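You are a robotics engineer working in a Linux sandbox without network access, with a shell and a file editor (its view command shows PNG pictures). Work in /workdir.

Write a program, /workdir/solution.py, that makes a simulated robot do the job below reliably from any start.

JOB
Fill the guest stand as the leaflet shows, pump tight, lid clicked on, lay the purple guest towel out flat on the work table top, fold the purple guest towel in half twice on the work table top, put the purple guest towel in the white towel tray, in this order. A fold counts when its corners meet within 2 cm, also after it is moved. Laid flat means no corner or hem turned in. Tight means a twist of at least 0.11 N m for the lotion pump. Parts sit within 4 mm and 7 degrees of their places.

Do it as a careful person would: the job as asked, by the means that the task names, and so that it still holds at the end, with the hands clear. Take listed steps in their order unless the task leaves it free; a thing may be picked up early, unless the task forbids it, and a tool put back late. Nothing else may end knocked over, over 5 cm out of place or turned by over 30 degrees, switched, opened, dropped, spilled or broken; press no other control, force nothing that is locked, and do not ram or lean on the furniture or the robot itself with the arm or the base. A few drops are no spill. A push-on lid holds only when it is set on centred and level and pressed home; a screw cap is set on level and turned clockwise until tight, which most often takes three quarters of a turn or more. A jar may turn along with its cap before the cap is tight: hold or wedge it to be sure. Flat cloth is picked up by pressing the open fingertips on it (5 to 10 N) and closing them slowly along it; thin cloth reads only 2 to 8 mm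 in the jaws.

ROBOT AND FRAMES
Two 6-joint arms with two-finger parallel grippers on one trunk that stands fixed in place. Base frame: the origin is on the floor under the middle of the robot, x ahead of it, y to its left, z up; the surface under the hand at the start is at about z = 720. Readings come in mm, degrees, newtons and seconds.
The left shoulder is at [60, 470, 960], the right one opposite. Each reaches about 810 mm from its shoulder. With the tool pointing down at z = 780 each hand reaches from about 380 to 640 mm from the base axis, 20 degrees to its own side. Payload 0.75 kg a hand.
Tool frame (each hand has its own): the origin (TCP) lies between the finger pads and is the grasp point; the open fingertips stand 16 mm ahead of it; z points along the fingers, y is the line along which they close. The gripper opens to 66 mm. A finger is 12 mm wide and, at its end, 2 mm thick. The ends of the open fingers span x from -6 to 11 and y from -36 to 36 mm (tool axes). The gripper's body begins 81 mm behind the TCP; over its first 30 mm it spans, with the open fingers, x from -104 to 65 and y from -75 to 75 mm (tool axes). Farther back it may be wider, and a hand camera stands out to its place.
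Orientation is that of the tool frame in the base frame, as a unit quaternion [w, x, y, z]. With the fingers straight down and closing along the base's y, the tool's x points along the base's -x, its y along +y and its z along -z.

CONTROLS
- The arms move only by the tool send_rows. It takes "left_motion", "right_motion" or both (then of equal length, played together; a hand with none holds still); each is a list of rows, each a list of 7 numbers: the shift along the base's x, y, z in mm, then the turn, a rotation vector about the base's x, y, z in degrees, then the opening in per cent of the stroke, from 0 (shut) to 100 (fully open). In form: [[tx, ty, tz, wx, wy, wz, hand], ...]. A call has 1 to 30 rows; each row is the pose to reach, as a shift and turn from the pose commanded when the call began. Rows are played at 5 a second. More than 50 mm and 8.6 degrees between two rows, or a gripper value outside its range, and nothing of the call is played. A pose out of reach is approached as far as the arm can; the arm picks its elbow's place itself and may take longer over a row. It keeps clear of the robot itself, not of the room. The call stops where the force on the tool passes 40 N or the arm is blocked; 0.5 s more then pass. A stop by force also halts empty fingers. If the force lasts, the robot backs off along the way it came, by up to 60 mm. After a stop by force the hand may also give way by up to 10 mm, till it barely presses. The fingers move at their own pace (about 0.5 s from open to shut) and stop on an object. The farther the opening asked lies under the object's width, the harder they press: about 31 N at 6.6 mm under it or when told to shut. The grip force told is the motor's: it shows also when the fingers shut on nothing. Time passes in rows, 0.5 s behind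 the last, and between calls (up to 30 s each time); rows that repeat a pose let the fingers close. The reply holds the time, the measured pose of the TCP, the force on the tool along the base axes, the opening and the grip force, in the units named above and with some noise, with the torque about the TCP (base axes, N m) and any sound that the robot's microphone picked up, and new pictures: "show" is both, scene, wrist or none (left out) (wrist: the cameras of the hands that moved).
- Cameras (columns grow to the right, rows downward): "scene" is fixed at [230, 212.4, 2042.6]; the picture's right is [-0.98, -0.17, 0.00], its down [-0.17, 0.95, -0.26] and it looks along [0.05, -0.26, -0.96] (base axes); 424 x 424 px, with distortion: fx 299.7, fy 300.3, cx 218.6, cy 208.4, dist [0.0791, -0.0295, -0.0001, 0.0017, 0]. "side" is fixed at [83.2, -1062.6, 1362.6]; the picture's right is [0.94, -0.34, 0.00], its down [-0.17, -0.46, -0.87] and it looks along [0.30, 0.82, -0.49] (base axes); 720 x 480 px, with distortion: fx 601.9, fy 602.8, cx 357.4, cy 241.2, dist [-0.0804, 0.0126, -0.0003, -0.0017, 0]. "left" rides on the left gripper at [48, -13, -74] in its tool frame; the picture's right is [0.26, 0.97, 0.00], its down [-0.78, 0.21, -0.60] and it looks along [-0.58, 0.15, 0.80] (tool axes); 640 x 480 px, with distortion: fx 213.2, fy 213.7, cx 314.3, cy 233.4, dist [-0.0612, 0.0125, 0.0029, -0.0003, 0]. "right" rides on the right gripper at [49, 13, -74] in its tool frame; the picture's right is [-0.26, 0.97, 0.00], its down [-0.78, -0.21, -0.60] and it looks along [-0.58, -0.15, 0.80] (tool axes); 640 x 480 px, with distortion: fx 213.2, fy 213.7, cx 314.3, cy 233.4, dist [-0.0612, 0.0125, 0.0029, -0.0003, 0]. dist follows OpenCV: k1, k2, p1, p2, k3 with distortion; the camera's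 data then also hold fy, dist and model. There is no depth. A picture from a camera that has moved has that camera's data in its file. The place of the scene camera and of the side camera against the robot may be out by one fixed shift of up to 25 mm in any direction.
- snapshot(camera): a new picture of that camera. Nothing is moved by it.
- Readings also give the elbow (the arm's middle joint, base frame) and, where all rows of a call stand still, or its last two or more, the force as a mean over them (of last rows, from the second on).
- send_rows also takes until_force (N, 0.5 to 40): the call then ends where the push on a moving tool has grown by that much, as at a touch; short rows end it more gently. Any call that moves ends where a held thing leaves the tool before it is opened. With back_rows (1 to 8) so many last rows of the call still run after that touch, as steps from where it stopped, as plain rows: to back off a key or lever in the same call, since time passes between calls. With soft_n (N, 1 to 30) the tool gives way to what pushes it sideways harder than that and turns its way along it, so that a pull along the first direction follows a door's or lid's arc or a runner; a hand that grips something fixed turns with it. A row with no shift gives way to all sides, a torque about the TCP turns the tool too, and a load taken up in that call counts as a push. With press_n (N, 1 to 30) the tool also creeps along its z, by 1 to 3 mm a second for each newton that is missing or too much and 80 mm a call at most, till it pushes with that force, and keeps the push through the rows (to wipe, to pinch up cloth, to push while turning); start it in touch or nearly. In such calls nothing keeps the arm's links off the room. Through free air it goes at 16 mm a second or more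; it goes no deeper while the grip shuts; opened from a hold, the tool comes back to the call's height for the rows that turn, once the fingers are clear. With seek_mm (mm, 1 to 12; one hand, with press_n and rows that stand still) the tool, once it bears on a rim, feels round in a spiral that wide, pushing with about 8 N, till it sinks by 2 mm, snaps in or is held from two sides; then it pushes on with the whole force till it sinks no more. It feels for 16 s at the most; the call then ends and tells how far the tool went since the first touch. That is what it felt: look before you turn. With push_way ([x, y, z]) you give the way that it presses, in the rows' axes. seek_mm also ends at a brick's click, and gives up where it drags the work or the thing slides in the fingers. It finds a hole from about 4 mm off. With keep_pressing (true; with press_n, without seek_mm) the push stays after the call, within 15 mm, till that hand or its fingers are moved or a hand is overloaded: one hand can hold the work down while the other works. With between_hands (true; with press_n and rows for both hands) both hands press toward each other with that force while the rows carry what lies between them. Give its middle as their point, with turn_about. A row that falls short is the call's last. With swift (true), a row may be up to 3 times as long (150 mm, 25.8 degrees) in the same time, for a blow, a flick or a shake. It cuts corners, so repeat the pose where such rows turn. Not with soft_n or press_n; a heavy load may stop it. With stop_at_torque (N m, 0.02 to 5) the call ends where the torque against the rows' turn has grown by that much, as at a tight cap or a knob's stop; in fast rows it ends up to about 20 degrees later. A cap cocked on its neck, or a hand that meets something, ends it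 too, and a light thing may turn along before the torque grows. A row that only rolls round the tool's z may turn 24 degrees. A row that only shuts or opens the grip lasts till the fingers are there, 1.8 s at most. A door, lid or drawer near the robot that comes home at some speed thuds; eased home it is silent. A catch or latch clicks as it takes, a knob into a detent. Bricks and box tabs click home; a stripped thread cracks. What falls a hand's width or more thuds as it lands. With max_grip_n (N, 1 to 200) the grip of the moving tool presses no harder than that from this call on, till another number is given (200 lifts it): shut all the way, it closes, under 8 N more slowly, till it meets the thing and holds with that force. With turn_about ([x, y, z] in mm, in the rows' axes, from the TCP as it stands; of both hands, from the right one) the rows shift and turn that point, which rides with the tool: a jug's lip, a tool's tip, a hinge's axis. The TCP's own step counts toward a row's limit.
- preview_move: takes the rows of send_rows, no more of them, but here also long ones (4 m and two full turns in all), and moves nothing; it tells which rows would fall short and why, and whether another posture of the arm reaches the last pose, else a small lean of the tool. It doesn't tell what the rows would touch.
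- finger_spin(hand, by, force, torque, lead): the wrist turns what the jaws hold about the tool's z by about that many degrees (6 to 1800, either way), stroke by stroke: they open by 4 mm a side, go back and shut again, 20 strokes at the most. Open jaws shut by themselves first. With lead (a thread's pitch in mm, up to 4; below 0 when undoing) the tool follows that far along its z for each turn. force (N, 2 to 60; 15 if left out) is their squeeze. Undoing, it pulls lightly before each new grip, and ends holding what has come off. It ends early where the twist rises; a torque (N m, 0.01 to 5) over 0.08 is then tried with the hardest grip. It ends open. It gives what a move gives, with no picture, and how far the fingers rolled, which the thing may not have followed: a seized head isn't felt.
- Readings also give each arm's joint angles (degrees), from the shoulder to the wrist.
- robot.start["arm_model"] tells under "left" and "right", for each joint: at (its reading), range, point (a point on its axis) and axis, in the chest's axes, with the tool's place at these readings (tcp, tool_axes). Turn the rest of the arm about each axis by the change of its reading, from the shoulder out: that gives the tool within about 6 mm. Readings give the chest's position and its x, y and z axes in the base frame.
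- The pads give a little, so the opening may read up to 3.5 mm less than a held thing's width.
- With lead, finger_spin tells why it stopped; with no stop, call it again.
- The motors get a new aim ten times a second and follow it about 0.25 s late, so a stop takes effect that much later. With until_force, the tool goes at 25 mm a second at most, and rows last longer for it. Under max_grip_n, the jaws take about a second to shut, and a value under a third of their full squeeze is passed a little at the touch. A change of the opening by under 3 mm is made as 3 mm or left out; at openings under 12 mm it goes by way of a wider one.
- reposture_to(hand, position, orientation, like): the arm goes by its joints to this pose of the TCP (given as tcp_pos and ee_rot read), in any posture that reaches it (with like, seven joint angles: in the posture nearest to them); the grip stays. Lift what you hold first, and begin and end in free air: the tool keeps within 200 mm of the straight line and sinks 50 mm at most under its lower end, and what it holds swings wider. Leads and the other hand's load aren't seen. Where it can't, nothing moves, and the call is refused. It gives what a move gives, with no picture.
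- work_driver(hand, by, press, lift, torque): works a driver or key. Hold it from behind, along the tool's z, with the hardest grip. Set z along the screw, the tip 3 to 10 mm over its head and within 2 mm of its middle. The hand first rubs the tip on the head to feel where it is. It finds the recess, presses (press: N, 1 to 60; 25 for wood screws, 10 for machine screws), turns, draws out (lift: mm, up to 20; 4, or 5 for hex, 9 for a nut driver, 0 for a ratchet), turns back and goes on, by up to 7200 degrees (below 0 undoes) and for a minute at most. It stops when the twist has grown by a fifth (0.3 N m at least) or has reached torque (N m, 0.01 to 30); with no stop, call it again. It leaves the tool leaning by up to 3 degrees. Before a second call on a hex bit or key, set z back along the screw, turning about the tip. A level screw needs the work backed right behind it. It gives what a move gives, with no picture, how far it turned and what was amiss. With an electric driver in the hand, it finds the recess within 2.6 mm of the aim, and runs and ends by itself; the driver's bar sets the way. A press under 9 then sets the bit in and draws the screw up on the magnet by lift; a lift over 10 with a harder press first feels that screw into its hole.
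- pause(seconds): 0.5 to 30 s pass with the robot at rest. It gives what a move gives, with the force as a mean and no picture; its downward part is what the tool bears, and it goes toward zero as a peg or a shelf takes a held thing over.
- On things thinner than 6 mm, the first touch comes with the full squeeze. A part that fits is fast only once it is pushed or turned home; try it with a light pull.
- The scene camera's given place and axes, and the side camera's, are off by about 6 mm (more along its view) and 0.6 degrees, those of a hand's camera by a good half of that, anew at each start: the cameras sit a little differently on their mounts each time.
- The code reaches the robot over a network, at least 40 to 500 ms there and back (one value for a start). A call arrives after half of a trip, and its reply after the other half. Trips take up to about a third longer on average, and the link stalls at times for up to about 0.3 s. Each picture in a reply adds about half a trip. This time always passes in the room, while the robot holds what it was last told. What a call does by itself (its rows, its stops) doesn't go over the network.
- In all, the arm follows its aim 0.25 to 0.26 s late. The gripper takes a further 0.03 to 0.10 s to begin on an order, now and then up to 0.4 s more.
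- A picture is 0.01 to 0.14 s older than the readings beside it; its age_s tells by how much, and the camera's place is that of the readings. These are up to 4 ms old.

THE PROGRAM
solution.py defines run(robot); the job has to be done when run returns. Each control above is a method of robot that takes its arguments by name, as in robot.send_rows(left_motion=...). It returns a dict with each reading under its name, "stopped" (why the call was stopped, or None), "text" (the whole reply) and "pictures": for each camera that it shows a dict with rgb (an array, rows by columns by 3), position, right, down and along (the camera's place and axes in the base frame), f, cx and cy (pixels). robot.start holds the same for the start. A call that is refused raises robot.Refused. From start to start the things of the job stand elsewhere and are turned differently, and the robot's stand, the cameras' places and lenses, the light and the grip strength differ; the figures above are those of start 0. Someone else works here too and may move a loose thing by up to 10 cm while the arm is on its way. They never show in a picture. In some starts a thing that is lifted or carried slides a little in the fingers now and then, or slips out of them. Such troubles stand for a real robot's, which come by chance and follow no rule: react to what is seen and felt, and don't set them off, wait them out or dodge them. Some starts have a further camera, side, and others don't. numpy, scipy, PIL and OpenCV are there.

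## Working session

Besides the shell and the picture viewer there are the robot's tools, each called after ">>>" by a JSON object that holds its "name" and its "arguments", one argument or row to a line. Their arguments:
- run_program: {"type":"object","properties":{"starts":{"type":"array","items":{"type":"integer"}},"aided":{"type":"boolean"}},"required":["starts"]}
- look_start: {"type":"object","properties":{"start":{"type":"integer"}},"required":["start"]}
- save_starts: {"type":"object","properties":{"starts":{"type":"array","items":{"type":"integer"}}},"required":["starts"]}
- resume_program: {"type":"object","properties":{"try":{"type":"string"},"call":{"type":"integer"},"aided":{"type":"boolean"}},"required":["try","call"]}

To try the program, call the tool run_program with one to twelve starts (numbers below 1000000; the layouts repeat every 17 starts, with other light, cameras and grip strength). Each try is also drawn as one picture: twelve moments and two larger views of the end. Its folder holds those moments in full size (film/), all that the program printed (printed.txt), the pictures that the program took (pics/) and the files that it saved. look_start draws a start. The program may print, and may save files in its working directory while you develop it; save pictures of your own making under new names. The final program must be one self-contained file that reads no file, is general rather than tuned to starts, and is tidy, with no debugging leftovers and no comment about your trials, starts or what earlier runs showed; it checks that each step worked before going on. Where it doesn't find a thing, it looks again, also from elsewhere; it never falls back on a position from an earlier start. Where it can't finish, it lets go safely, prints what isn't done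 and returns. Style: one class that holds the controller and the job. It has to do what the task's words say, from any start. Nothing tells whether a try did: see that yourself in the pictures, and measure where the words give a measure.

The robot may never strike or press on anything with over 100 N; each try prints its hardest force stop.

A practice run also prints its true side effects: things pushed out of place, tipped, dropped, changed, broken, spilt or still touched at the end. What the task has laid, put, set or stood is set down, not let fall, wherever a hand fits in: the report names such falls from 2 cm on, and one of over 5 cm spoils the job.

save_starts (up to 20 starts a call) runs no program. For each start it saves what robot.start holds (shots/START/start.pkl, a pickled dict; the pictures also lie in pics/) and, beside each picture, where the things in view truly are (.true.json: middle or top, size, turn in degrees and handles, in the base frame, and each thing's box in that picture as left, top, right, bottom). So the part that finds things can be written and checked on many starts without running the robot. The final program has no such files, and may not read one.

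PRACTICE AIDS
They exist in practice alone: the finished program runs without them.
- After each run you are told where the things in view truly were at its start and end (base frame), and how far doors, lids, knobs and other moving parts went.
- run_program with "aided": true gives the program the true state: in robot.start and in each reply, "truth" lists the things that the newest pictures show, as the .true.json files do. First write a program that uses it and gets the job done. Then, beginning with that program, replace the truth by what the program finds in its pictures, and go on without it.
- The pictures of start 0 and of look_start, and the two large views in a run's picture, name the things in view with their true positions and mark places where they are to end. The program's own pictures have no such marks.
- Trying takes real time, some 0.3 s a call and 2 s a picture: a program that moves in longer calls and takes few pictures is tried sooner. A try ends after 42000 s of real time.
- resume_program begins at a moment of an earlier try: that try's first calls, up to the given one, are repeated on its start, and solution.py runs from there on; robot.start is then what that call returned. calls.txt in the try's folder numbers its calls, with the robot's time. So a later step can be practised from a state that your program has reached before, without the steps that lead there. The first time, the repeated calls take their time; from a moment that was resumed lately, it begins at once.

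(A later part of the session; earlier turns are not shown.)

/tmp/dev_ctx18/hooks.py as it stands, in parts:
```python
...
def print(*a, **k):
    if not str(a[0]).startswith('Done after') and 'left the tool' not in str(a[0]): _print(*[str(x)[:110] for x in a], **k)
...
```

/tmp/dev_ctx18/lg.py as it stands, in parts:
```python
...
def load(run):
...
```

>>> {"name": "run_program", "arguments": {
  "starts": [224,225,226,227,228,229,230,231,232,233,234,235],
  "aided": false
}}

```text
start 224: the program ran to its end; ended at 917 s after 380 calls; force stops 0; side effects: none; picture: runs/067_start224/film.png
truly, at the start (base frame, mm): guest stand middle [510.0, -340.0, 745.0], turned -90.0 degrees; round soap dish middle [367.0, -277.0, 739.0], turned -89.0 degrees; round rose soap middle [302.0, -278.0, 736.0], turned -89.0 degrees; tooth mug middle [369.0, -350.0, 763.0], turned -89.0 degrees; guest toothbrush middle [268.0, -369.0, 736.0], turned 1.0 degrees; lotion flask middle [304.0, -335.0, 763.0], turned -89.0 degrees; cotton wool pot middle [310.0, -396.0, 745.0], turned -89.0 degrees; lotion pump middle [362.0, -432.0, 759.0], turned -89.0 degrees; wooden pot lid middle [478.0, -392.0, 756.0], turned -90.0 degrees; purple guest towel middle [426.0, -20.0, 739.0], its own corners [[344.0, 69.0, 724.0], [419.0, -43.0, 723.0], [344.0, -130.0, 723.0], [556.0, 8.0, 723.0]], 30% lying open; work table top top [600.0, 12.0, 720.0], turned -90.0 degrees; guest towel tray top [449.0, 334.0, 725.0], turned -99.0 degrees; toiletries tray middle [321.0, -353.0, 745.0], turned -89.0 degrees; damp guest towel middle [452.0, -772.0, 775.0], its own corners [[543.0, -741.0, 763.0], [444.0, -686.0, 763.0], [294.0, -864.0, 763.0], [549.0, -878.0, 764.0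]], 49% lying open
truly, at the end (base frame, mm): guest stand middle [510.0, -340.0, 745.0], turned -90.0 degrees; round soap dish middle [476.0, -298.0, 744.0], turned -89.0 degrees; round rose soap middle [477.0, -298.0, 760.0], turned -89.0 degrees; tooth mug middle [539.0, -343.0, 768.0], turned -88.0 degrees; guest toothbrush middle [546.0, -417.0, 807.0], turned -90.0 degrees; lotion flask middle [540.0, -269.0, 768.0], turned -135.0 degrees; cotton wool pot middle [479.0, -392.0, 750.0], turned 144.0 degrees; lotion pump middle [535.0, -269.0, 796.0], turned -91.0 degrees; wooden pot lid middle [479.0, -392.0, 774.0], turned 39.0 degrees; purple guest towel middle [455.0, 349.0, 738.0], its own corners [[361.0, 279.0, 729.0], [368.0, 296.0, 753.0], [375.0, 307.0, 740.0], [369.0, 283.0, 737.0]], 27% lying open; work table top top [600.0, 12.0, 720.0], turned -90.0 degrees; guest towel tray top [449.0, 334.0, 725.0], turned -99.0 degrees; toiletries tray middle [321.0, -353.0, 745.0], turned -89.0 degrees; white towel tray middle [449.0, 334.0, 735.0], turned -99.0 degrees
Done after 10 s: find the things.
Done after 41 s: stand the mug in its well.
Done after 74 s: stand the flask in its well.
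Done after 213 s: screw the pump tight onto the flask.
Done after 235 s: turn the nozzle to the front.
Done after 259 s: take the lid off the stand.
Done after 328 s: stand the toothbrush in its socket.
Done after 365 s: turn the bristles.
Done after 393 s: stand the pot in its well.
Done after 421 s: stand the dish in its well.
Done after 457 s: click the lid on.
Done after 482 s: lay the soap in its dish.
Done after 488 s: find the towel tray.
a corner of the towel could not be taken
Done after 914 s: lay the towel out, fold it twice and put it in its tray.

start 225: the program ran to its end; ended at 378 s after 189 calls; force stops 0; side effects: none; picture: runs/067_start225/film.png
truly, at the start (base frame, mm): guest stand middle [460.0, -390.0, 745.0], turned -90.0 degrees; round soap dish middle [309.0, -333.0, 739.0], turned -85.0 degrees; round rose soap middle [244.0, -338.0, 736.0], turned -85.0 degrees; tooth mug middle [316.0, -406.0, 763.0], turned -85.0 degrees; guest toothbrush middle [217.0, -432.0, 736.0], turned 5.0 degrees; lotion flask middle [250.0, -395.0, 763.0], turned -85.0 degrees; cotton wool pot middle [260.0, -455.0, 745.0], turned -85.0 degrees; lotion pump middle [314.0, -488.0, 759.0], turned -85.0 degrees; wooden pot lid middle [428.0, -442.0, 756.0], turned -90.0 degrees; purple guest towel middle [376.0, -70.0, 739.0], its own corners [[294.0, 19.0, 724.0], [369.0, -93.0, 723.0], [294.0, -180.0, 723.0], [506.0, -42.0, 723.0]], 30% lying open; work table top top [550.0, -38.0, 720.0], turned -90.0 degrees; guest towel tray top [352.0, 260.0, 725.0], turned -85.0 degrees; toiletries tray middle [268.0, -412.0, 745.0], turned -85.0 degrees; white towel tray middle [352.0, 260.0, 735.0], turned -85.0 degrees
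truly, at the end (base frame, mm): guest stand middle [461.0, -390.0, 745.0], turned -90.0 degrees; round soap dish middle [309.0, -333.0, 739.0], turned -85.0 degrees; round rose soap middle [244.0, -338.0, 736.0], turned -85.0 degrees; tooth mug middle [490.0, -392.0, 768.0], turned -86.0 degrees; guest toothbrush middle [217.0, -432.0, 736.0], turned 5.0 degrees; lotion flask middle [491.0, -319.0, 768.0], turned 76.0 degrees; cotton wool pot middle [260.0, -485.0, 745.0], turned -85.0 degrees; lotion pump middle [486.0, -319.0, 795.0], turned -91.0 degrees; wooden pot lid middle [321.0, -443.0, 737.0], turned -41.0 degrees; purple guest towel middle [376.0, -70.0, 739.0], its own corners [[294.0, 19.0, 724.0], [369.0, -93.0, 723.0], [294.0, -180.0, 723.0], [506.0, -42.0, 723.0]], 30% lying open; work table top top [550.0, -38.0, 720.0], turned -90.0 degrees; guest towel tray top [352.0, 260.0, 725.0], turned -85.0 degrees; toiletries tray middle [268.0, -412.0, 745.0], turned -85.0 degrees; white towel tray middle [352.0, 260.0, 735.0], turned -85.0 degrees; muddy handkerchief middle [47.0, -782.0, 761.0], its own corners [[167.0, -702.0, 761.0], [-26.0, -662.0, 761.0], [-67.0, -857.0, 761.0], [126.0, -897.0, 761.0]], 100% lying open; damp guest towel middle [402.0, -822.0, 775.0], its own corners [[493.0, -791.0, 763.0], [394.0, -736.0, 763.0], [244.0, -914.0, 763.0], [499.0, -928.0, 764.0]], 49% lying open
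Done after 10 s: find the things.
Done after 35 s: stand the mug in its well.
Done after 67 s: stand the flask in its well.
Done after 241 s: screw the pump tight onto the flask.
Done after 288 s: turn the nozzle to the front.
Done after 310 s: take the lid off the stand.
the right arm was stopped: out of reach
the right arm was stopped: out of reach
the right arm was stopped: out of reach
the right arm was stopped: out of reach
the right arm was stopped: out of reach
the right arm was stopped: out of reach
Given up: a step went wrong again and again. Not done: stand the toothbrush in its socket, turn the bristles, stand the pot in its well, stand the dish in its well, click the lid on, lay the soap in its dish, find the towel tray, lay the towel out, fold it twice and put it in its tray.
the right arm was stopped: out of reach
the right arm was stopped: out of reach

start 226: the program ran to its end; ended at 1296 s after 508 calls; force stops 1, the hardest at 45 N; side effects: none; picture: runs/067_start226/film.png
truly, at the start (base frame, mm): guest stand middle [460.0, -390.0, 745.0], turned -90.0 degrees; round soap dish middle [325.0, -315.0, 739.0], turned -90.0 degrees; round rose soap middle [260.0, -315.0, 736.0], turned -90.0 degrees; tooth mug middle [326.0, -388.0, 763.0], turned -90.0 degrees; guest toothbrush middle [225.0, -406.0, 736.0], turned 0.0 degrees; lotion flask middle [261.0, -372.0, 763.0], turned -90.0 degrees; cotton wool pot middle [266.0, -433.0, 745.0], turned -90.0 degrees; lotion pump middle [318.0, -470.0, 759.0], turned -90.0 degrees; wooden pot lid middle [428.0, -442.0, 756.0], turned -90.0 degrees; purple guest towel middle [376.0, -70.0, 739.0], its own corners [[294.0, 19.0, 724.0], [369.0, -93.0, 723.0], [294.0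, -180.0, 723.0], [506.0, -42.0, 723.0]], 30% lying open; work table top top [550.0, -38.0, 720.0], turned -90.0 degrees; guest towel tray top [403.0, 285.0, 725.0], turned -123.0 degrees; toiletries tray middle [278.0, -390.0, 745.0], turned -90.0 degrees; white towel tray middle [403.0, 285.0, 735.0], turned -123.0 degrees; damp guest towel middle [402.0, -822.0, 775.0], its own corners [[493.0, -791.0, 763.0], [394.0, -736.0, 763.0], [244.0, -914.0, 763.0], [499.0, -928.0, 764.0]], 49% lying open
truly, at the end (base frame, mm): guest stand middle [460.0, -390.0, 745.0], turned -90.0 degrees; round soap dish middle [426.0, -349.0, 744.0], turned -101.0 degrees; round rose soap middle [427.0, -347.0, 760.0], turned -100.0 degrees; tooth mug middle [488.0, -394.0, 768.0], turned -91.0 degrees; guest toothbrush middle [495.0, -467.0, 807.0], turned -90.0 degrees; lotion flask middle [491.0, -319.0, 768.0], turned 177.0 degrees; cotton wool pot middle [429.0, -441.0, 750.0], turned -180.0 degrees; lotion pump middle [486.0, -319.0, 796.0], turned -88.0 degrees; wooden pot lid middle [429.0, -441.0, 774.0], turned 42.0 degrees; purple guest towel middle [406.0, 299.0, 737.0], its own corners [[305.0, 280.0, 748.0], [305.0, 283.0, 728.0], [301.0, 278.0, 733.0], [300.0, 274.0, 738.0]], 26% lying open; work table top top [550.0, -38.0, 720.0], turned -90.0 degrees; guest towel tray top [406.0, 289.0, 725.0], turned -124.0 degrees; toiletries tray middle [278.0, -390.0, 745.0], turned -90.0 degrees; white towel tray middle [406.0, 289.0, 735.0], turned -124.0 degrees
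Done after 10 s: find the things.
Done after 39 s: stand the mug in its well.
Done after 71 s: stand the flask in its well.
Done after 267 s: screw the pump tight onto the flask.
Done after 291 s: turn the nozzle to the front.
Done after 312 s: take the lid off the stand.
Done after 380 s: stand the toothbrush in its socket.
Done after 408 s: turn the bristles.
Done after 439 s: stand the pot in its well.
Done after 467 s: stand the dish in its well.
Done after 496 s: click the lid on.
Done after 523 s: lay the soap in its dish.
Done after 528 s: find the towel tray.
a corner of the towel could not be taken
a corner of the towel could not be taken
a corner of the towel could not be taken
a corner of the towel could not be taken
a corner of the towel could not be taken
a corner of the towel could not be taken
a corner of the towel could not be taken
a corner of the towel could not be taken
Done after 1294 s: lay the towel out, fold it twice and put it in its tray.

start 227: the program ran to its end; ended at 1711 s after 611 calls; force stops 0; side effects: none; picture: runs/067_start227/film.png
truly, at the start (base frame, mm): guest stand middle [560.0, -390.0, 745.0], turned -90.0 degrees; round soap dish middle [416.0, -316.0, 739.0], turned -89.0 degrees; round rose soap middle [351.0, -317.0, 736.0], turned -89.0 degrees; tooth mug middle [419.0, -389.0, 763.0], turned -89.0 degrees; guest toothbrush middle [318.0, -409.0, 736.0], turned 1.0 degrees; lotion flask middle [354.0, -374.0, 763.0], turned -89.0 degrees; cotton wool pot middle [360.0, -435.0, 745.0], turned -89.0 degrees; lotion pump middle [412.0, -471.0, 759.0], turned -89.0 degrees; wooden pot lid middle [528.0, -442.0, 756.0], turned -90.0 degrees; purple guest towel middle [476.0, -70.0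, 739.0], its own corners [[394.0, 19.0, 724.0], [469.0, -93.0, 723.0], [394.0, -180.0, 723.0], [606.0, -42.0, 723.0]], 30% lying open; work table top top [650.0, -38.0, 720.0], turned -90.0 degrees; guest towel tray top [455.0, 297.0, 725.0], turned -102.0 degrees; toiletries tray middle [371.0, -392.0, 745.0], turned -89.0 degrees; white towel tray middle [455.0, 297.0, 735.0], turned -102.0 degrees
truly, at the end (base frame, mm): guest stand middle [560.0, -390.0, 745.0], turned -90.0 degrees; round soap dish middle [526.0, -348.0, 744.0], turned -89.0 degrees; round rose soap middle [526.0, -349.0, 760.0], turned -99.0 degrees; tooth mug middle [588.0, -393.0, 768.0], turned -88.0 degrees; guest toothbrush middle [595.0, -467.0, 807.0], turned -89.0 degrees; lotion flask middle [591.0, -319.0, 768.0], turned -104.0 degrees; cotton wool pot middle [529.0, -442.0, 750.0], turned -61.0 degrees; lotion pump middle [585.0, -319.0, 795.0], turned -91.0 degrees; wooden pot lid middle [529.0, -442.0, 774.0], turned 48.0 degrees; purple guest towel middle [462.0, 302.0, 737.0], its own corners [[384.0, 237.0, 746.0], [376.0, 235.0, 738.0], [373.0, 236.0, 728.0], [380.0, 243.0, 750.0]], 26% lying open; work table top top [650.0, -38.0, 720.0], turned -90.0 degrees; guest towel tray top [455.0, 297.0, 725.0], turned -102.0 degrees; toiletries tray middle [371.0, -392.0, 745.0], turned -89.0 degrees; white towel tray middle [455.0, 297.0, 735.0], turned -102.0 degrees
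Done after 11 s: find the things.
Done after 44 s: stand the mug in its well.
Done after 72 s: stand the flask in its well.
Done after 221 s: screw the pump tight onto the flask.
Done after 245 s: turn the nozzle to the front.
Done after 268 s: take the lid off the stand.
Done after 344 s: stand the toothbrush in its socket.
Done after 432 s: turn the bristles.
Done after 470 s: stand the pot in its well.
Done after 501 s: stand the dish in its well.
Done after 533 s: click the lid on.
Done after 560 s: lay the soap in its dish.
Done after 566 s: find the towel tray.
the second fold came out crooked
the towel slipped
a corner of the towel could not be taken
a corner of the towel could not be taken
Done after 1707 s: lay the towel out, fold it twice and put it in its tray.

start 228: the program ran to its end; ended at 1170 s after 431 calls; force stops 1, the hardest at 40 N; side effects: none; picture: runs/067_start228/film.png
truly, at the start (base frame, mm): guest stand middle [560.0, -390.0, 745.0], turned -90.0 degrees; round soap dish middle [412.0, -334.0, 739.0], turned -89.0 degrees; round rose soap middle [347.0, -336.0, 736.0], turned -89.0 degrees; tooth mug middle [415.0, -407.0, 763.0], turned -89.0 degrees; guest toothbrush middle [314.0, -427.0, 736.0], turned 1.0 degrees; lotion flask middle [349.0, -393.0, 763.0], turned -89.0 degrees; cotton wool pot middle [356.0, -454.0, 745.0], turned -89.0 degrees; lotion pump middle [408.0, -489.0, 759.0], turned -89.0 degrees; wooden pot lid middle [528.0, -442.0, 756.0], turned -90.0 degrees; purple guest towel middle [476.0, -70.0, 739.0], its own corners [[394.0, 19.0, 724.0], [469.0, -93.0, 723.0], [394.0, -180.0, 723.0], [606.0, -42.0, 723.0]], 30% lying open; work table top top [650.0, -38.0, 720.0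], turned -90.0 degrees; guest towel tray top [488.0, 303.0, 725.0], turned -114.0 degrees; toiletries tray middle [367.0, -410.0, 745.0], turned -89.0 degrees
truly, at the end (base frame, mm): guest stand middle [560.0, -390.0, 745.0], turned -90.0 degrees; round soap dish middle [526.0, -349.0, 744.0], turned -89.0 degrees; round rose soap middle [529.0, -347.0, 760.0], turned -99.0 degrees; tooth mug middle [589.0, -392.0, 768.0], turned -88.0 degrees; guest toothbrush middle [596.0, -467.0, 807.0], turned -90.0 degrees; lotion flask middle [589.0, -321.0, 768.0], turned -47.0 degrees; cotton wool pot middle [529.0, -441.0, 750.0], turned -55.0 degrees; lotion pump middle [584.0, -321.0, 796.0], turned -93.0 degrees; wooden pot lid middle [529.0, -441.0, 774.0], turned -78.0 degrees; purple guest towel middle [493.0, 315.0, 738.0], its own corners [[407.0, 264.0, 733.0], [397.0, 253.0, 734.0], [401.0, 255.0, 747.0], [402.0, 274.0, 729.0]], 27% lying open; work table top top [650.0, -38.0, 720.0], turned -90.0 degrees; guest towel tray top [488.0, 303.0, 725.0], turned -114.0 degrees; toiletries tray middle [367.0, -410.0, 745.0], turned -89.0 degrees; white towel tray middle [488.0, 303.0, 735.0], turned -114.0 degrees
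Done after 12 s: find the things.
Done after 48 s: stand the mug in its well.
Done after 84 s: stand the flask in its well.
Done after 259 s: screw the pump tight onto the flask.
Done after 290 s: turn the nozzle to the front.
Done after 316 s: take the lid off the stand.
Done after 406 s: stand the toothbrush in its socket.
Done after 498 s: turn the bristles.
Done after 529 s: stand the pot in its well.
Done after 558 s: stand the dish in its well.
Done after 594 s: click the lid on.
Done after 624 s: lay the soap in its dish.
Done after 630 s: find the towel tray.
the towel slipped
a corner of the towel could not be taken
Done after 1167 s: lay the towel out, fold it twice and put it in its tray.

start 229: the program ran to its end; ended at 1262 s after 452 calls; force stops 0; side effects: none; picture: runs/067_start229/film.png
truly, at the start (base frame, mm): guest stand middle [510.0, -390.0, 745.0], turned -90.0 degrees; round soap dish middle [375.0, -315.0, 739.0], turned -90.0 degrees; round rose soap middle [310.0, -315.0, 736.0], turned -90.0 degrees; tooth mug middle [376.0, -388.0, 763.0], turned -90.0 degrees; guest toothbrush middle [275.0, -406.0, 736.0], turned 0.0 degrees; lotion flask middle [311.0, -372.0, 763.0], turned -90.0 degrees; cotton wool pot middle [316.0, -433.0, 745.0], turned -90.0 degrees; lotion pump middle [368.0, -470.0, 759.0], turned -90.0 degrees; wooden pot lid middle [478.0, -442.0, 756.0], turned -90.0 degrees; purple guest towel middle [426.0, -70.0, 739.0], its own corners [[344.0, 19.0, 724.0], [419.0, -93.0, 723.0], [344.0, -180.0, 723.0], [556.0, -42.0, 723.0]], 30% lying open; work table top top [600.0, -38.0, 720.0], turned -90.0 degrees; guest towel tray top [421.0, 283.0, 725.0], turned -73.0 degrees; toiletries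 tray middle [328.0, -390.0, 745.0], turned -90.0 degrees; white towel tray middle [421.0, 283.0, 735.0], turned -73.0 degrees; damp guest towel middle [452.0, -822.0, 775.0], its own corners [[543.0, -791.0, 763.0], [444.0, -736.0, 763.0], [294.0, -914.0, 763.0], [549.0, -928.0, 764.0]], 49% lying open
truly, at the end (base frame, mm): guest stand middle [509.0, -390.0, 745.0], turned -90.0 degrees; round soap dish middle [476.0, -347.0, 744.0], turned -100.0 degrees; round rose soap middle [472.0, -349.0, 760.0], turned -100.0 degrees; tooth mug middle [538.0, -392.0, 768.0], turned -91.0 degrees; guest toothbrush middle [545.0, -467.0, 807.0], turned -90.0 degrees; lotion flask middle [540.0, -320.0, 768.0], turned 118.0 degrees; cotton wool pot middle [477.0, -442.0, 750.0], turned -55.0 degrees; lotion pump middle [534.0, -320.0, 796.0], turned -93.0 degrees; wooden pot lid middle [477.0, -442.0, 774.0], turned 40.0 degrees; purple guest towel middle [431.0, 291.0, 738.0], its own corners [[389.0, 190.0, 738.0], [391.0, 200.0, 733.0], [387.0, 198.0, 728.0], [387.0, 190.0, 744.0]], 26% lying open; work table top top [600.0, -38.0, 720.0], turned -90.0 degrees; guest towel tray top [421.0, 283.0, 725.0], turned -73.0 degrees; toiletries tray middle [329.0, -391.0, 745.0], turned -90.0 degrees; white towel tray middle [421.0, 283.0, 735.0], turned -73.0 degrees
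Done after 11 s: find the things.
Done after 44 s: stand the mug in its well.
Done after 81 s: stand the flask in its well.
Done after 261 s: screw the pump tight onto the flask.
Done after 317 s: turn the nozzle to the front.
Done after 348 s: take the lid off the stand.
Done after 431 s: stand the toothbrush in its socket.
Done after 461 s: turn the bristles.
Done after 579 s: stand the pot in its well.
Done after 611 s: stand the dish in its well.
Done after 646 s: click the lid on.
Done after 676 s: lay the soap in its dish.
Done after 682 s: find the towel tray.
Done after 1258 s: lay the towel out, fold it twice and put it in its tray.

start 230: the program ran to its end; ended at 1388 s after 575 calls; force stops 5, the hardest at 48 N; side effects: none; picture: runs/067_start230/film.png
truly, at the start (base frame, mm): guest stand middle [510.0, -390.0, 745.0], turned -90.0 degrees; round soap dish middle [366.0, -333.0, 739.0], turned -91.0 degrees; round rose soap middle [301.0, -332.0, 736.0], turned -91.0 degrees; tooth mug middle [366.0, -406.0, 763.0], turned -91.0 degrees; guest toothbrush middle [265.0, -422.0, 736.0], turned -1.0 degrees; lotion flask middle [301.0, -389.0, 763.0], turned -91.0 degrees; cotton wool pot middle [305.0, -450.0, 745.0], turned -91.0 degrees; lotion pump middle [356.0, -488.0, 759.0], turned -91.0 degrees; wooden pot lid middle [478.0, -442.0, 756.0], turned -90.0 degrees; purple guest towel middle [426.0, -70.0, 739.0], its own corners [[344.0, 19.0, 724.0], [419.0, -93.0, 723.0], [344.0, -180.0, 723.0], [556.0, -42.0, 723.0]], 30% lying open; work table top top [600.0, -38.0, 720.0], turned -90.0 degrees; guest towel tray top [431.0, 292.0, 725.0], turned -78.0 degrees; toiletries tray middle [318.0, -407.0, 745.0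], turned -91.0 degrees; white towel tray middle [431.0, 292.0, 735.0], turned -78.0 degrees
truly, at the end (base frame, mm): guest stand middle [509.0, -391.0, 745.0], turned -90.0 degrees; round soap dish middle [474.0, -349.0, 744.0], turned -92.0 degrees; round rose soap middle [474.0, -349.0, 760.0], turned -102.0 degrees; tooth mug middle [536.0, -394.0, 768.0], turned -90.0 degrees; guest toothbrush middle [545.0, -467.0, 807.0], turned -90.0 degrees; lotion flask middle [538.0, -320.0, 768.0], turned -95.0 degrees; cotton wool pot middle [478.0, -442.0, 750.0], turned -63.0 degrees; lotion pump middle [533.0, -320.0, 796.0], turned -91.0 degrees; wooden pot lid middle [478.0, -442.0, 774.0], turned 42.0 degrees; purple guest towel middle [451.0, 303.0, 737.0], its own corners [[397.0, 210.0, 734.0], [396.0, 209.0, 739.0], [393.0, 216.0, 749.0], [401.0, 209.0, 728.0]], 26% lying open; work table top top [600.0, -38.0, 720.0], turned -90.0 degrees; guest towel tray top [431.0, 292.0, 725.0], turned -78.0 degrees; toiletries tray middle [318.0, -407.0, 745.0], turned -91.0 degrees; white towel tray middle [431.0, 292.0, 735.0], turned -78.0 degrees
Done after 11 s: find the things.
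Done after 39 s: stand the mug in its well.
Done after 86 s: stand the flask in its well.
Done after 221 s: screw the pump tight onto the flask.
Done after 240 s: turn the nozzle to the front.
Done after 260 s: take the lid off the stand.
Done after 327 s: stand the toothbrush in its socket.
Done after 361 s: turn the bristles.
Done after 401 s: stand the pot in its well.
Done after 428 s: stand the dish in its well.
Done after 457 s: click the lid on.
Done after 483 s: lay the soap in its dish.
Done after 488 s: find the towel tray.
an arm was stopped: out of reach
the second fold came out crooked
Done after 1385 s: lay the towel out, fold it twice and put it in its tray.

start 231: the program ran to its end; ended at 1181 s after 436 calls; force stops 0; side effects: none; picture: runs/067_start231/film.png
truly, at the start (base frame, mm): guest stand middle [589.0, -392.0, 745.0], turned -87.0 degrees; round soap dish middle [425.0, -315.0, 739.0], turned -90.0 degrees; round rose soap middle [360.0, -315.0, 736.0], turned -90.0 degrees; tooth mug middle [426.0, -388.0, 763.0], turned -90.0 degrees; guest toothbrush middle [325.0, -406.0, 736.0], turned 0.0 degrees; lotion flask middle [361.0, -372.0, 763.0], turned -90.0 degrees; cotton wool pot middle [366.0, -433.0, 745.0], turned -90.0 degrees; lotion pump middle [418.0, -470.0, 759.0], turned -90.0 degrees; wooden pot lid middle [559.0, -445.0, 756.0], turned -87.0 degrees; purple guest towel middle [476.0, -70.0, 739.0], its own corners [[394.0, 19.0, 724.0], [469.0, -93.0, 723.0], [394.0, -180.0, 723.0], [606.0, -42.0, 723.0]], 30% lying open; work table top top [650.0, -38.0, 720.0], turned -90.0 degrees; guest towel tray top [466.0, 252.0, 725.0], turned -73.0 degrees; toiletries tray middle [378.0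, -390.0, 745.0], turned -90.0 degrees; white towel tray middle [466.0, 252.0, 735.0], turned -73.0 degrees
truly, at the end (base frame, mm): guest stand middle [589.0, -392.0, 745.0], turned -87.0 degrees; round soap dish middle [552.0, -351.0, 744.0], turned -89.0 degrees; round rose soap middle [553.0, -351.0, 760.0], turned -100.0 degrees; tooth mug middle [618.0, -393.0, 768.0], turned -90.0 degrees; guest toothbrush middle [628.0, -467.0, 807.0], turned -87.0 degrees; lotion flask middle [616.0, -320.0, 768.0], turned 122.0 degrees; cotton wool pot middle [560.0, -446.0, 750.0], turned -50.0 degrees; lotion pump middle [611.0, -320.0, 795.0], turned -88.0 degrees; wooden pot lid middle [560.0, -446.0, 774.0], turned 52.0 degrees; purple guest towel middle [472.0, 253.0, 738.0], its own corners [[420.0, 163.0, 730.0], [422.0, 162.0, 746.0], [428.0, 155.0, 742.0], [422.0, 159.0, 737.0]], 25% lying open; work table top top [650.0, -38.0, 720.0], turned -90.0 degrees; guest towel tray top [466.0, 251.0, 725.0], turned -73.0 degrees; toiletries tray middle [378.0, -390.0, 745.0], turned -90.0 degrees; white towel tray middle [466.0, 251.0, 735.0], turned -73.0 degrees
Done after 11 s: find the things.
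Done after 37 s: stand the mug in its well.
Done after 68 s: stand the flask in its well.
Done after 208 s: screw the pump tight onto the flask.
Done after 231 s: turn the nozzle to the front.
Done after 254 s: take the lid off the stand.
Done after 333 s: stand the toothbrush in its socket.
Done after 370 s: turn the bristles.
Done after 400 s: stand the pot in its well.
Done after 429 s: stand the dish in its well.
Done after 464 s: click the lid on.
Done after 491 s: lay the soap in its dish.
Done after 497 s: find the towel tray.
a corner of the towel could not be taken
Done after 1178 s: lay the towel out, fold it twice and put it in its tray.

start 232: the program ran to its end; ended at 947 s after 365 calls; force stops 0; side effects: none; picture: runs/067_start232/film.png
truly, at the start (base frame, mm): guest stand middle [460.0, -390.0, 745.0], turned -90.0 degrees; round soap dish middle [325.0, -315.0, 739.0], turned -90.0 degrees; round rose soap middle [260.0, -315.0, 736.0], turned -90.0 degrees; tooth mug middle [326.0, -388.0, 763.0], turned -90.0 degrees; guest toothbrush middle [225.0, -406.0, 736.0], turned 0.0 degrees; lotion flask middle [261.0, -372.0, 763.0], turned -90.0 degrees; cotton wool pot middle [266.0, -433.0, 745.0], turned -90.0 degrees; lotion pump middle [318.0, -470.0, 759.0], turned -90.0 degrees; wooden pot lid middle [428.0, -442.0, 756.0], turned -90.0 degrees; purple guest towel middle [376.0, -70.0, 739.0], its own corners [[294.0, 19.0, 724.0], [369.0, -93.0, 723.0], [294.0, -180.0, 723.0], [506.0, -42.0, 723.0]], 30% lying open; work table top top [550.0, -38.0, 720.0], turned -90.0 degrees; guest towel tray top [408.0, 295.0, 725.0], turned -93.0 degrees; toiletries tray middle [278.0, -390.0, 745.0], turned -90.0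 degrees; white towel tray middle [408.0, 295.0, 735.0], turned -93.0 degrees
truly, at the end (base frame, mm): guest stand middle [460.0, -390.0, 745.0], turned -90.0 degrees; round soap dish middle [427.0, -348.0, 744.0], turned -90.0 degrees; round rose soap middle [427.0, -349.0, 760.0], turned -100.0 degrees; tooth mug middle [489.0, -393.0, 768.0], turned -90.0 degrees; guest toothbrush middle [495.0, -468.0, 807.0], turned -90.0 degrees; lotion flask middle [491.0, -320.0, 768.0], turned -146.0 degrees; cotton wool pot middle [429.0, -442.0, 750.0], turned -41.0 degrees; lotion pump middle [486.0, -319.0, 796.0], turned -94.0 degrees; wooden pot lid middle [429.0, -442.0, 774.0], turned 36.0 degrees; purple guest towel middle [413.0, 304.0, 738.0], its own corners [[346.0, 217.0, 740.0], [354.0, 219.0, 735.0], [344.0, 226.0, 728.0], [343.0, 224.0, 750.0]], 26% lying open; work table top top [550.0, -38.0, 720.0], turned -90.0 degrees; guest towel tray top [408.0, 297.0, 725.0], turned -93.0 degrees; white towel tray middle [408.0, 297.0, 735.0], turned -93.0 degrees; toiletries tray middle [278.0, -390.0, 745.0], turned -90.0 degrees
Done after 10 s: find the things.
Done after 40 s: stand the mug in its well.
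Done after 78 s: stand the flask in its well.
Done after 220 s: screw the pump tight onto the flask.
Done after 244 s: turn the nozzle to the front.
Done after 264 s: take the lid off the stand.
Done after 346 s: stand the toothbrush in its socket.
Done after 375 s: turn the bristles.
Done after 405 s: stand the pot in its well.
Done after 435 s: stand the dish in its well.
Done after 470 s: click the lid on.
Done after 496 s: lay the soap in its dish.
Done after 502 s: find the towel tray.
Done after 944 s: lay the towel out, fold it twice and put it in its tray.

start 233: the program ran to its end; ended at 1101 s after 448 calls; force stops 0; side effects: none; picture: runs/067_start233/film.png
truly, at the start (base frame, mm): guest stand middle [530.0, -392.0, 745.0], turned -93.0 degrees; round soap dish middle [375.0, -315.0, 739.0], turned -90.0 degrees; round rose soap middle [310.0, -315.0, 736.0], turned -90.0 degrees; tooth mug middle [376.0, -388.0, 763.0], turned -90.0 degrees; guest toothbrush middle [275.0, -406.0, 736.0], turned 0.0 degrees; lotion flask middle [311.0, -372.0, 763.0], turned -90.0 degrees; cotton wool pot middle [316.0, -433.0, 745.0], turned -90.0 degrees; lotion pump middle [368.0, -470.0, 759.0], turned -90.0 degrees; wooden pot lid middle [496.0, -442.0, 756.0], turned -93.0 degrees; purple guest towel middle [426.0, -70.0, 739.0], its own corners [[344.0, 19.0, 724.0], [419.0, -93.0, 723.0], [344.0, -180.0, 723.0], [556.0, -42.0, 723.0]], 30% lying open; work table top top [600.0, -38.0, 720.0], turned -90.0 degrees; guest towel tray top [401.0, 290.0, 725.0], turned -101.0 degrees; toiletries tray middle [328.0, -390.0, 745.0], turned -90.0 degrees; white towel tray middle [401.0, 290.0, 735.0], turned -101.0 degrees
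truly, at the end (base frame, mm): guest stand middle [529.0, -392.0, 745.0], turned -92.0 degrees; round soap dish middle [497.0, -349.0, 744.0], turned -90.0 degrees; round rose soap middle [497.0, -350.0, 760.0], turned -100.0 degrees; tooth mug middle [558.0, -396.0, 768.0], turned -85.0 degrees; guest toothbrush middle [561.0, -470.0, 807.0], turned -92.0 degrees; lotion flask middle [562.0, -324.0, 768.0], turned -51.0 degrees; cotton wool pot middle [495.0, -442.0, 750.0], turned 114.0 degrees; lotion pump middle [557.0, -323.0, 796.0], turned -98.0 degrees; wooden pot lid middle [495.0, -442.0, 774.0], turned 28.0 degrees; purple guest towel middle [399.0, 294.0, 737.0], its own corners [[315.0, 231.0, 728.0], [316.0, 232.0, 749.0], [316.0, 227.0, 742.0], [315.0, 230.0, 736.0]], 26% lying open; work table top top [600.0, -38.0, 720.0], turned -90.0 degrees; guest towel tray top [401.0, 290.0, 725.0], turned -101.0 degrees; toiletries tray middle [328.0, -390.0, 745.0], turned -90.0 degrees; white towel tray middle [401.0, 290.0, 735.0], turned -101.0 degrees
Done after 10 s: find the things.
Done after 39 s: stand the mug in its well.
Done after 71 s: stand the flask in its well.
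Done after 231 s: screw the pump tight onto the flask.
Done after 246 s: turn the nozzle to the front.
Done after 267 s: take the lid off the stand.
Done after 352 s: stand the toothbrush in its socket.
Done after 386 s: turn the bristles.
Done after 416 s: stand the pot in its well.
Done after 442 s: stand the dish in its well.
Done after 477 s: click the lid on.
Done after 501 s: lay the soap in its dish.
Done after 506 s: find the towel tray.
the towel slipped
a corner of the towel could not be taken
Done after 1099 s: lay the towel out, fold it twice and put it in its tray.

start 234: the program ran to its end; ended at 372 s after 178 calls; force stops 0; side effects: none; picture: runs/067_start234/film.png
truly, at the start (base frame, mm): guest stand middle [460.0, -490.0, 745.0], turned -90.0 degrees; round soap dish middle [325.0, -415.0, 739.0], turned -90.0 degrees; round rose soap middle [260.0, -415.0, 736.0], turned -90.0 degrees; tooth mug middle [326.0, -488.0, 763.0], turned -90.0 degrees; guest toothbrush middle [225.0, -506.0, 736.0], turned 0.0 degrees; lotion flask middle [261.0, -472.0, 763.0], turned -90.0 degrees; cotton wool pot middle [266.0, -533.0, 745.0], turned -90.0 degrees; lotion pump middle [318.0, -570.0, 759.0], turned -90.0 degrees; wooden pot lid middle [428.0, -542.0, 756.0], turned -90.0 degrees; purple guest towel middle [376.0, -170.0, 739.0], its own corners [[294.0, -81.0, 724.0], [369.0, -193.0, 723.0], [294.0, -280.0, 723.0], [506.0, -142.0, 723.0]], 30% lying open; work table top top [550.0, -138.0, 720.0], turned -90.0 degrees; guest towel tray top [363.0, 159.0, 725.0], turned -92.0 degrees; white towel tray middle [363.0, 159.0, 735.0], turned -92.0 degrees; toiletries tray middle [278.0, -490.0, 745.0], turned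 -90.0 degrees
truly, at the end (base frame, mm): guest stand middle [461.0, -490.0, 745.0], turned -90.0 degrees; round soap dish middle [325.0, -415.0, 739.0], turned -90.0 degrees; round rose soap middle [260.0, -415.0, 736.0], turned -90.0 degrees; tooth mug middle [490.0, -492.0, 768.0], turned -90.0 degrees; guest toothbrush middle [495.0, -567.0, 808.0], turned -90.0 degrees; lotion flask middle [491.0, -420.0, 768.0], turned -135.0 degrees; cotton wool pot middle [259.0, -556.0, 745.0], turned 139.0 degrees; lotion pump middle [486.0, -420.0, 796.0], turned -91.0 degrees; wooden pot lid middle [327.0, -522.0, 737.0], turned -41.0 degrees; purple guest towel middle [376.0, -170.0, 739.0], its own corners [[294.0, -81.0, 724.0], [369.0, -193.0, 723.0], [294.0, -280.0, 723.0], [506.0, -142.0, 723.0]], 30% lying open; work table top top [550.0, -138.0, 720.0], turned -90.0 degrees; guest towel tray top [363.0, 159.0, 725.0], turned -92.0 degrees; toiletries tray middle [278.0, -490.0, 745.0], turned -90.0 degrees; white towel tray middle [363.0, 159.0, 735.0], turned -92.0 degrees
Done after 12 s: find the things.
Done after 41 s: stand the mug in its well.
Done after 84 s: stand the flask in its well.
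Done after 217 s: screw the pump tight onto the flask.
Done after 239 s: turn the nozzle to the front.
Done after 262 s: take the lid off the stand.
Done after 340 s: stand the toothbrush in its socket.
Done after 368 s: turn the bristles.
there is no room for the hand
there is no room for the hand
there is no room for the hand
there is no room for the hand
there is no room for the hand
there is no room for the hand
Given up: a step went wrong again and again. Not done: stand the pot in its well, stand the dish in its well, click the lid on, lay the soap in its dish, find the towel tray, lay the towel out, fold it twice and put it in its tray.

start 235: the program ran to its end; ended at 1271 s after 491 calls; force stops 4, the hardest at 40 N; side effects: none; picture: runs/067_start235/film.png
truly, at the start (base frame, mm): guest stand middle [510.0, -390.0, 745.0], turned -90.0 degrees; round soap dish middle [363.0, -325.0, 739.0], turned -87.0 degrees; round rose soap middle [298.0, -328.0, 736.0], turned -87.0 degrees; tooth mug middle [368.0, -398.0, 763.0], turned -87.0 degrees; guest toothbrush middle [268.0, -420.0, 736.0], turned 3.0 degrees; lotion flask middle [302.0, -385.0, 763.0], turned -87.0 degrees; cotton wool pot middle [310.0, -446.0, 745.0], turned -87.0 degrees; lotion pump middle [364.0, -480.0, 759.0], turned -87.0 degrees; wooden pot lid middle [478.0, -442.0, 756.0], turned -90.0 degrees; purple guest towel middle [426.0, -70.0, 739.0], its own corners [[344.0, 19.0, 724.0], [419.0, -93.0, 723.0], [344.0, -180.0, 723.0], [556.0, -42.0, 723.0]], 30% lying open; work table top top [600.0, -38.0, 720.0], turned -90.0 degrees; guest towel tray top [429.0, 293.0, 725.0], turned -103.0 degrees; toiletries tray middle [320.0, -402.0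, 745.0], turned -87.0 degrees; white towel tray middle [429.0, 293.0, 735.0], turned -103.0 degrees
truly, at the end (base frame, mm): guest stand middle [510.0, -390.0, 745.0], turned -90.0 degrees; round soap dish middle [476.0, -348.0, 744.0], turned -87.0 degrees; round rose soap middle [479.0, -347.0, 760.0], turned -87.0 degrees; tooth mug middle [539.0, -392.0, 768.0], turned -86.0 degrees; guest toothbrush middle [545.0, -468.0, 807.0], turned -91.0 degrees; lotion flask middle [541.0, -319.0, 768.0], turned 114.0 degrees; cotton wool pot middle [479.0, -441.0, 750.0], turned 155.0 degrees; lotion pump middle [536.0, -319.0, 795.0], turned -94.0 degrees; wooden pot lid middle [479.0, -441.0, 774.0], turned 40.0 degrees; purple guest towel middle [427.0, 297.0, 738.0], its own corners [[348.0, 226.0, 741.0], [349.0, 227.0, 735.0], [350.0, 228.0, 728.0], [352.0, 222.0, 747.0]], 25% lying open; work table top top [600.0, -38.0, 720.0], turned -90.0 degrees; guest towel tray top [429.0, 293.0, 725.0], turned -103.0 degrees; toiletries tray middle [320.0, -402.0, 745.0], turned -87.0 degrees; white towel tray middle [429.0, 293.0, 735.0], turned -103.0 degrees
Done after 10 s: find the things.
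Done after 34 s: stand the mug in its well.
Done after 59 s: stand the flask in its well.
Done after 216 s: screw the pump tight onto the flask.
Done after 235 s: turn the nozzle to the front.
Done after 256 s: take the lid off the stand.
Done after 335 s: stand the toothbrush in its socket.
Done after 368 s: turn the bristles.
Done after 396 s: stand the pot in its well.
Done after 424 s: stand the dish in its well.
Done after 459 s: click the lid on.
Done after 482 s: lay the soap in its dish.
Done after 488 s: find the towel tray.
an arm was stopped: the arm would meet the other arm
the left arm was stopped: stopped in row 7 (left hand): the force on the tool passed its limit at 40 N (the readings are from after the stop) (hand on the other arm); the commanded pose is now the measured one
the left arm was stopped: stopped in row 5 (left hand): the force on the tool passed its limit at 40 N (the readings are from after the stop); the commanded pose is now the measured one
the left arm was stopped: stopped in row 5 (left hand): the force on the tool passed its limit at 40 N (the readings are from after the stop); the commanded pose is now the measured one
the left arm was stopped: stopped in row 5 (left hand): the force on the tool passed its limit at 40 N (the readings are from after the stop); the commanded pose is now the measured one
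a corner of the towel could not be taken
a corner of the towel could not be taken
Done after 1268 s: lay the towel out, fold it twice and put it in its tray.
```

```bash
cd /workdir
tail -32 runs/067_start225/calls.txt | cut -c1-260; ls runs/067_start225/pics | tail -12; cat dev/pv.py
```

```text
158 332.5 s send_rows
159 336.9 s send_rows
160 341.4 s send_rows
161 343.1 s send_rows
162 347.3 s send_rows
163 351.6 s send_rows
164 353.3 s send_rows
165 354.3 s send_rows
166 356.5 s send_rows
167 358.6 s send_rows
168 359.6 s send_rows
169 360.5 s send_rows
170 361.2 s send_rows
171 362.3 s send_rows
172 363.1 s send_rows
173 363.9 s send_rows
174 365.0 s send_rows
175 365.8 s send_rows
176 366.6 s send_rows
177 367.6 s send_rows
178 368.5 s send_rows
179 369.3 s send_rows
180 370.3 s send_rows
181 371.1 s send_rows
182 371.9 s send_rows
183 373.0 s send_rows
184 373.8 s send_rows
185 374.6 s send_rows
186 375.7 s send_rows
187 376.5 s send_rows
188 377.5 s send_rows
189 378.3 s send_rows
208_right.json
208_right.png
211_right.json
211_right.png
214_right.json
214_right.png
217_right.json
217_right.png
220_right.json
220_right.png
223_right.json
223_right.png
import sys,glob,cv2,numpy as np
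# pv.py run:calls [cols] [scale]
run,calls=sys.argv[1].split(':'); cols=int(sys.argv[2]) if len(sys.argv)>2 else 3; sc=float(sys.argv[3]) if len(sys.argv)>3 else 1.0
crop=[int(x) for x in sys.argv[4].split(',')] if len(sys.argv)>4 else [100,40,540,440]
d=glob.glob(f'/workdir/runs/{run}')[0]; ims=[]
for c in calls.split(','):
    for f in sorted(glob.glob(f'{d}/pics/{int(c):03d}_*.png')):
        im=cv2.imread(f)[crop[1]:crop[3],crop[0]:crop[2]]; im=cv2.resize(im,None,fx=sc,fy=sc,interpolation=cv2.INTER_CUBIC); cv2.putText(im,f.split('/')[-1][:-4],(5,18),0,0.6,(0,0,255),2); ims.append(im)
while len(ims)%cols: ims.append(ims[0]*0)
cv2.imwrite('/workdir/v/b.png',np.vstack([np.hstack(ims[i:i+cols]) for i in range(0,len(ims),cols)]))
```

View /workdir/runs/067_start225/film.png

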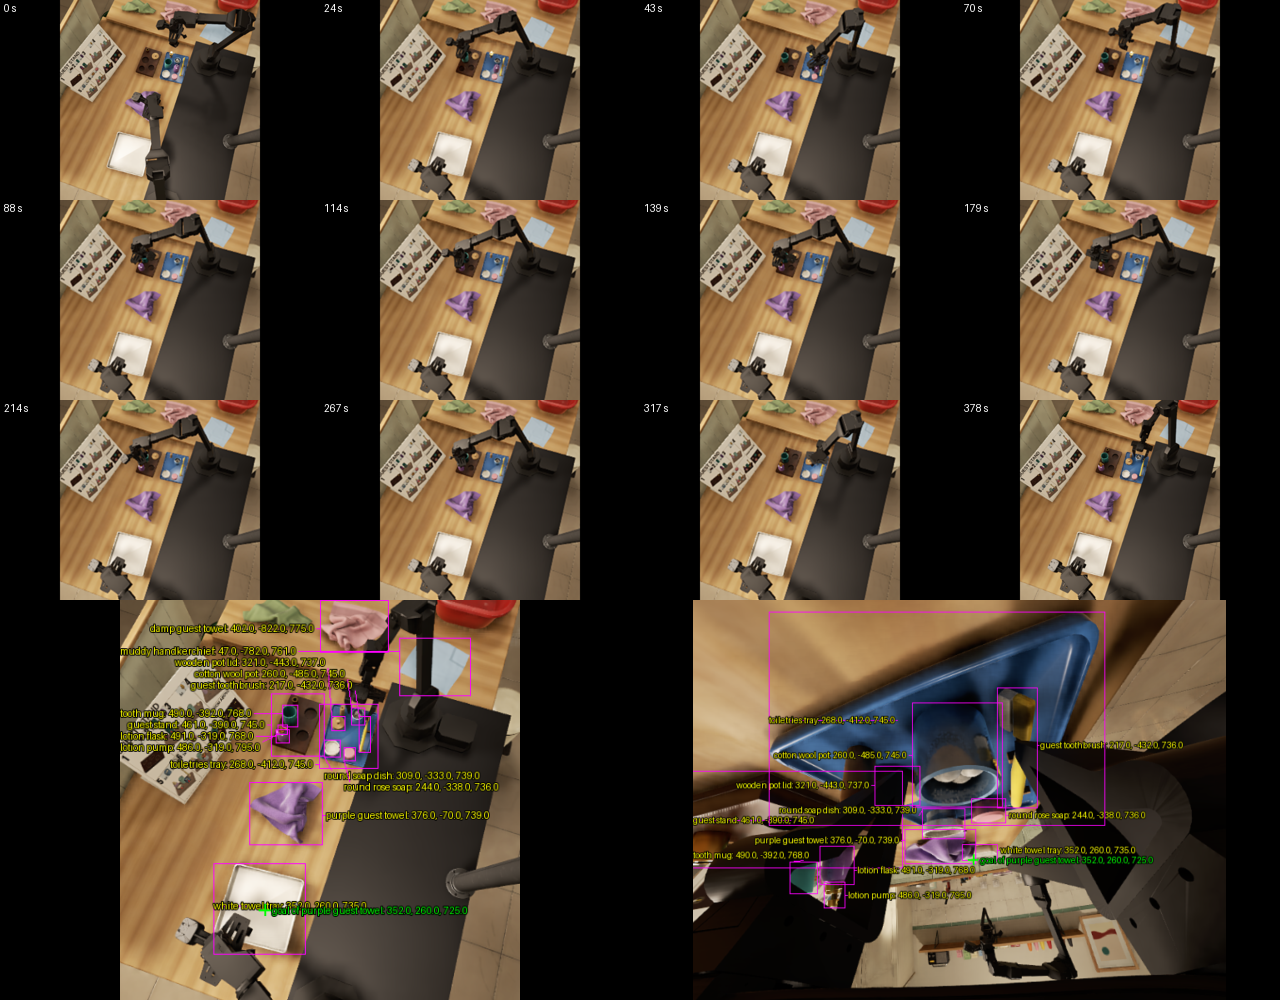

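```bash
cd /workdir/dev; cat ../runs/067_start225/pics/223_right.json | head -c 1200; echo; python - <<'E'
import glob,json,numpy as np
np.set_printoptions(suppress=True,precision=2,linewidth=200)
for f in sorted(glob.glob('../runs/067_start225/pics/*_right.json'))[-26:]:
    j=json.load(open(f)); print(f[-14:-11],np.round(j['position']),np.array(j['along']),np.array(j['right']))
E
grep -n "brush" job_stand.py | head -80
```

```text
{"position": [238.6, -575.7, 803.4], "right": [-0.9625, 0.2479, 0.1103], "down": [0.2065, 0.4059, 0.8903], "along": [0.1759, 0.8797, -0.4418], "f": 213.2, "cx": 314.3, "cy": 233.4, "fy": 213.7, "dist": [-0.0612, 0.0125, 0.0029, -0.0003, 0], "model": "radial", "age_s": 0.025}
145 [ 469. -361.  932.] [ 0.25  0.58 -0.78] [-0.94  0.35 -0.04]
156 [ 534. -297.  937.] [-0.5  -0.22 -0.84] [ 0.4  -0.92  0.01]
157 [ 534. -297.  937.] [-0.5  -0.22 -0.84] [ 0.4  -0.92  0.01]
159 [ 442. -332.  931.] [ 0.59  0.24 -0.77] [-0.37  0.93  0.  ]
167 [ 441. -319.  931.] [ 0.63  0.06 -0.77] [-0.09  1.    0.01]
168 [ 379. -435.  887.] [ 0.63 -0.07 -0.78] [0.12 0.99 0.01]
169 [ 375. -434.  864.] [ 0.62 -0.06 -0.78] [0.11 0.99 0.01]
174 [ 283. -475.  845.] [ 0.47  0.41 -0.78] [-0.69  0.73 -0.03]
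180 [ 282. -474.  852.] [ 0.47  0.41 -0.78] [-0.68  0.73 -0.02]
181 [ 269. -405.  935.] [ 0.47 -0.16 -0.87] [ 0.28  0.96 -0.02]
182 [ 270. -364.  850.] [-0.16 -0.88 -0.45] [ 0.96 -0.25  0.15]
184 [ 267. -365.  828.] [-0.16 -0.88 -0.45] [ 0.96 -0.25  0.14]
188 [ 269. -393.  817.] [-0.16 -0.88 -0.45] [ 0.96 -0.24  0.14]
193 [ 268. -393.  810.] [-0.16 -0.88 -0.45] [ 0.96 -0.25  0.14]
194 [ 262. -408.  936.] [ 0.47 -0.16 -0.87] [ 0.27  0.96 -0.03]
196 [ 269. -392.  859.] [-0.15 -0.88 -0.45] [ 0.96 -0.24  0.15]
198 [ 254. -482.  987.] [ 0.47 -0.17 -0.86] [ 0.28  0.96 -0.04]
199 [ 241. -573.  850.] [ 0.19  0.87 -0.45] [-0.96  0.26  0.11]
200 [ 238. -576.  828.] [ 0.18  0.88 -0.44] [-0.96  0.26  0.11]
205 [ 239. -576.  802.] [ 0.18  0.88 -0.44] [-0.96  0.25  0.11]
208 [ 239. -576.  803.] [ 0.18  0.88 -0.44] [-0.96  0.25  0.11]
211 [ 239. -576.  803.] [ 0.18  0.88 -0.44] [-0.96  0.25  0.11]
214 [ 239. -576.  803.] [ 0.18  0.88 -0.44] [-0.96  0.25  0.11]
217 [ 239. -576.  803.] [ 0.18  0.88 -0.44] [-0.96  0.25  0.11]
220 [ 239. -576.  803.] [ 0.18  0.88 -0.44] [-0.96  0.25  0.11]
223 [ 239. -576.  803.] [ 0.18  0.88 -0.44] [-0.96  0.25  0.11]
183:        """How far the tool has to lean outward to reach point with ease, and to keep off the standing brush."""
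245:        fits = [fit_round(thing, view, pose, mix @ mix.T * (0.05 if self.load == 'brush' else 1))]
464:    def spare_spot(self, name, brush=None):
465:        """A free spot of the tray for a thing, clear of the lying brush and of the hand that is to take it.
467:        The far right is filled first; while the brush has not been looked for, the near side is left to it."""
470:        if brush is not None:
471:            nearest, grasp = -farthest, self.brush_grasp(brush, [name])
472:            others += [(x, y, 7, z, z) for x, y, z in apply(brush, [(0, 0, along) for along in range(0, 160, 10)])]
506:    def park(self, name, brush=None):
508:        spot = self.spare_spot(name, brush)
700:    # ------------------------------------------------------------ the toothbrush
702:    def find_brush(self):
703:        """The pose of the lying brush, and its covariance."""
705:            fits = [fit_round(THINGS['brush'], view, guess, [4, 4, 5, 1.5, 1.5, 4], self.cylinders())
706:                    for guess in brush_guesses(view, TABLE + 18)]
708:            say('  brush', share, pose[:3, 3], pose[:3, 2] * 57.3)
711:        raise Trouble('the toothbrush was not found')
713:    def brush_grasp(self, lying, skip=()):
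717:        point = apply(lying, [0, 0, THINGS['brush'].grip[1]])
722:    def pick_brush(self):
723:        self.stands.pop('brush', None)
725:            lying, cov = self.find_brush()
726:            grasp = self.brush_grasp(lying, ['pot'])
733:                seen, cov, share = fit_round(THINGS['brush'], self.look('right'), lying, cov + np.diag([1, 1, 0.6, 0.3, 0.3, 0.5]) ** 2, self.cylinders())
734:                say('  brush', share, seen[:3, 3], seen[:3, 2] * 57.3)
750:                    self.take_load('brush', in_hand)
754:        raise Trouble('the toothbrush could not be picked up')
756:    def stand_brush(self):
757:        """Turn the brush upright and lower it into its socket."""
758:        self.pick_brush()
773:        self.note('brush', seat())
778:    def over_brush(self, heading, rise, shift=(0.0, 0.0), ahead=0.0):
779:        """The pose with the fingertips by rise over the top of the standing brush."""
780:        return tool_at(self.where('brush') + np.r_[shift, BULK['brush'][1] + rise], tool_axes(heading), TIP + [ahead, 0, 0])
783:        """How far the top of the standing brush is off the socket's axis, and which way the bristles point."""
785:            self.travel('right', self.over_brush(heading, 30), 30, show=True)
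786:            lean, bearing, fit = fit_brush_head(self.look('right'), self.where('brush') - [0, 0, 1.5])
787:            say('  bristles', lean, bearing, fit, rel(self.robot, 'brush'))
790:        raise Trouble('the toothbrush does not stand in its socket')
793:        """Take the standing brush by its flat head, set it upright and turn the bristles as in the leaflet."""
800:            self.move('right', self.way_round('right', self.pose('right'), self.over_brush(start, 28, lean, ahead)), speed=60)
801:            self.settle('right', self.over_brush(start, 10, lean, ahead), 1.2)
802:            self.move('right', self.over_brush(start, -11, lean, ahead), speed=30)
803:            if self.pose('right')[2, 3] < self.over_brush(start, -6)[2, 3]:
807:                path = [self.over_brush(start + s * (end - start), -10.5, (1 - s) * lean + s * np.array([0, 1.5]), ahead) for s in shares]
812:        raise Trouble('the toothbrush could not be turned')
```

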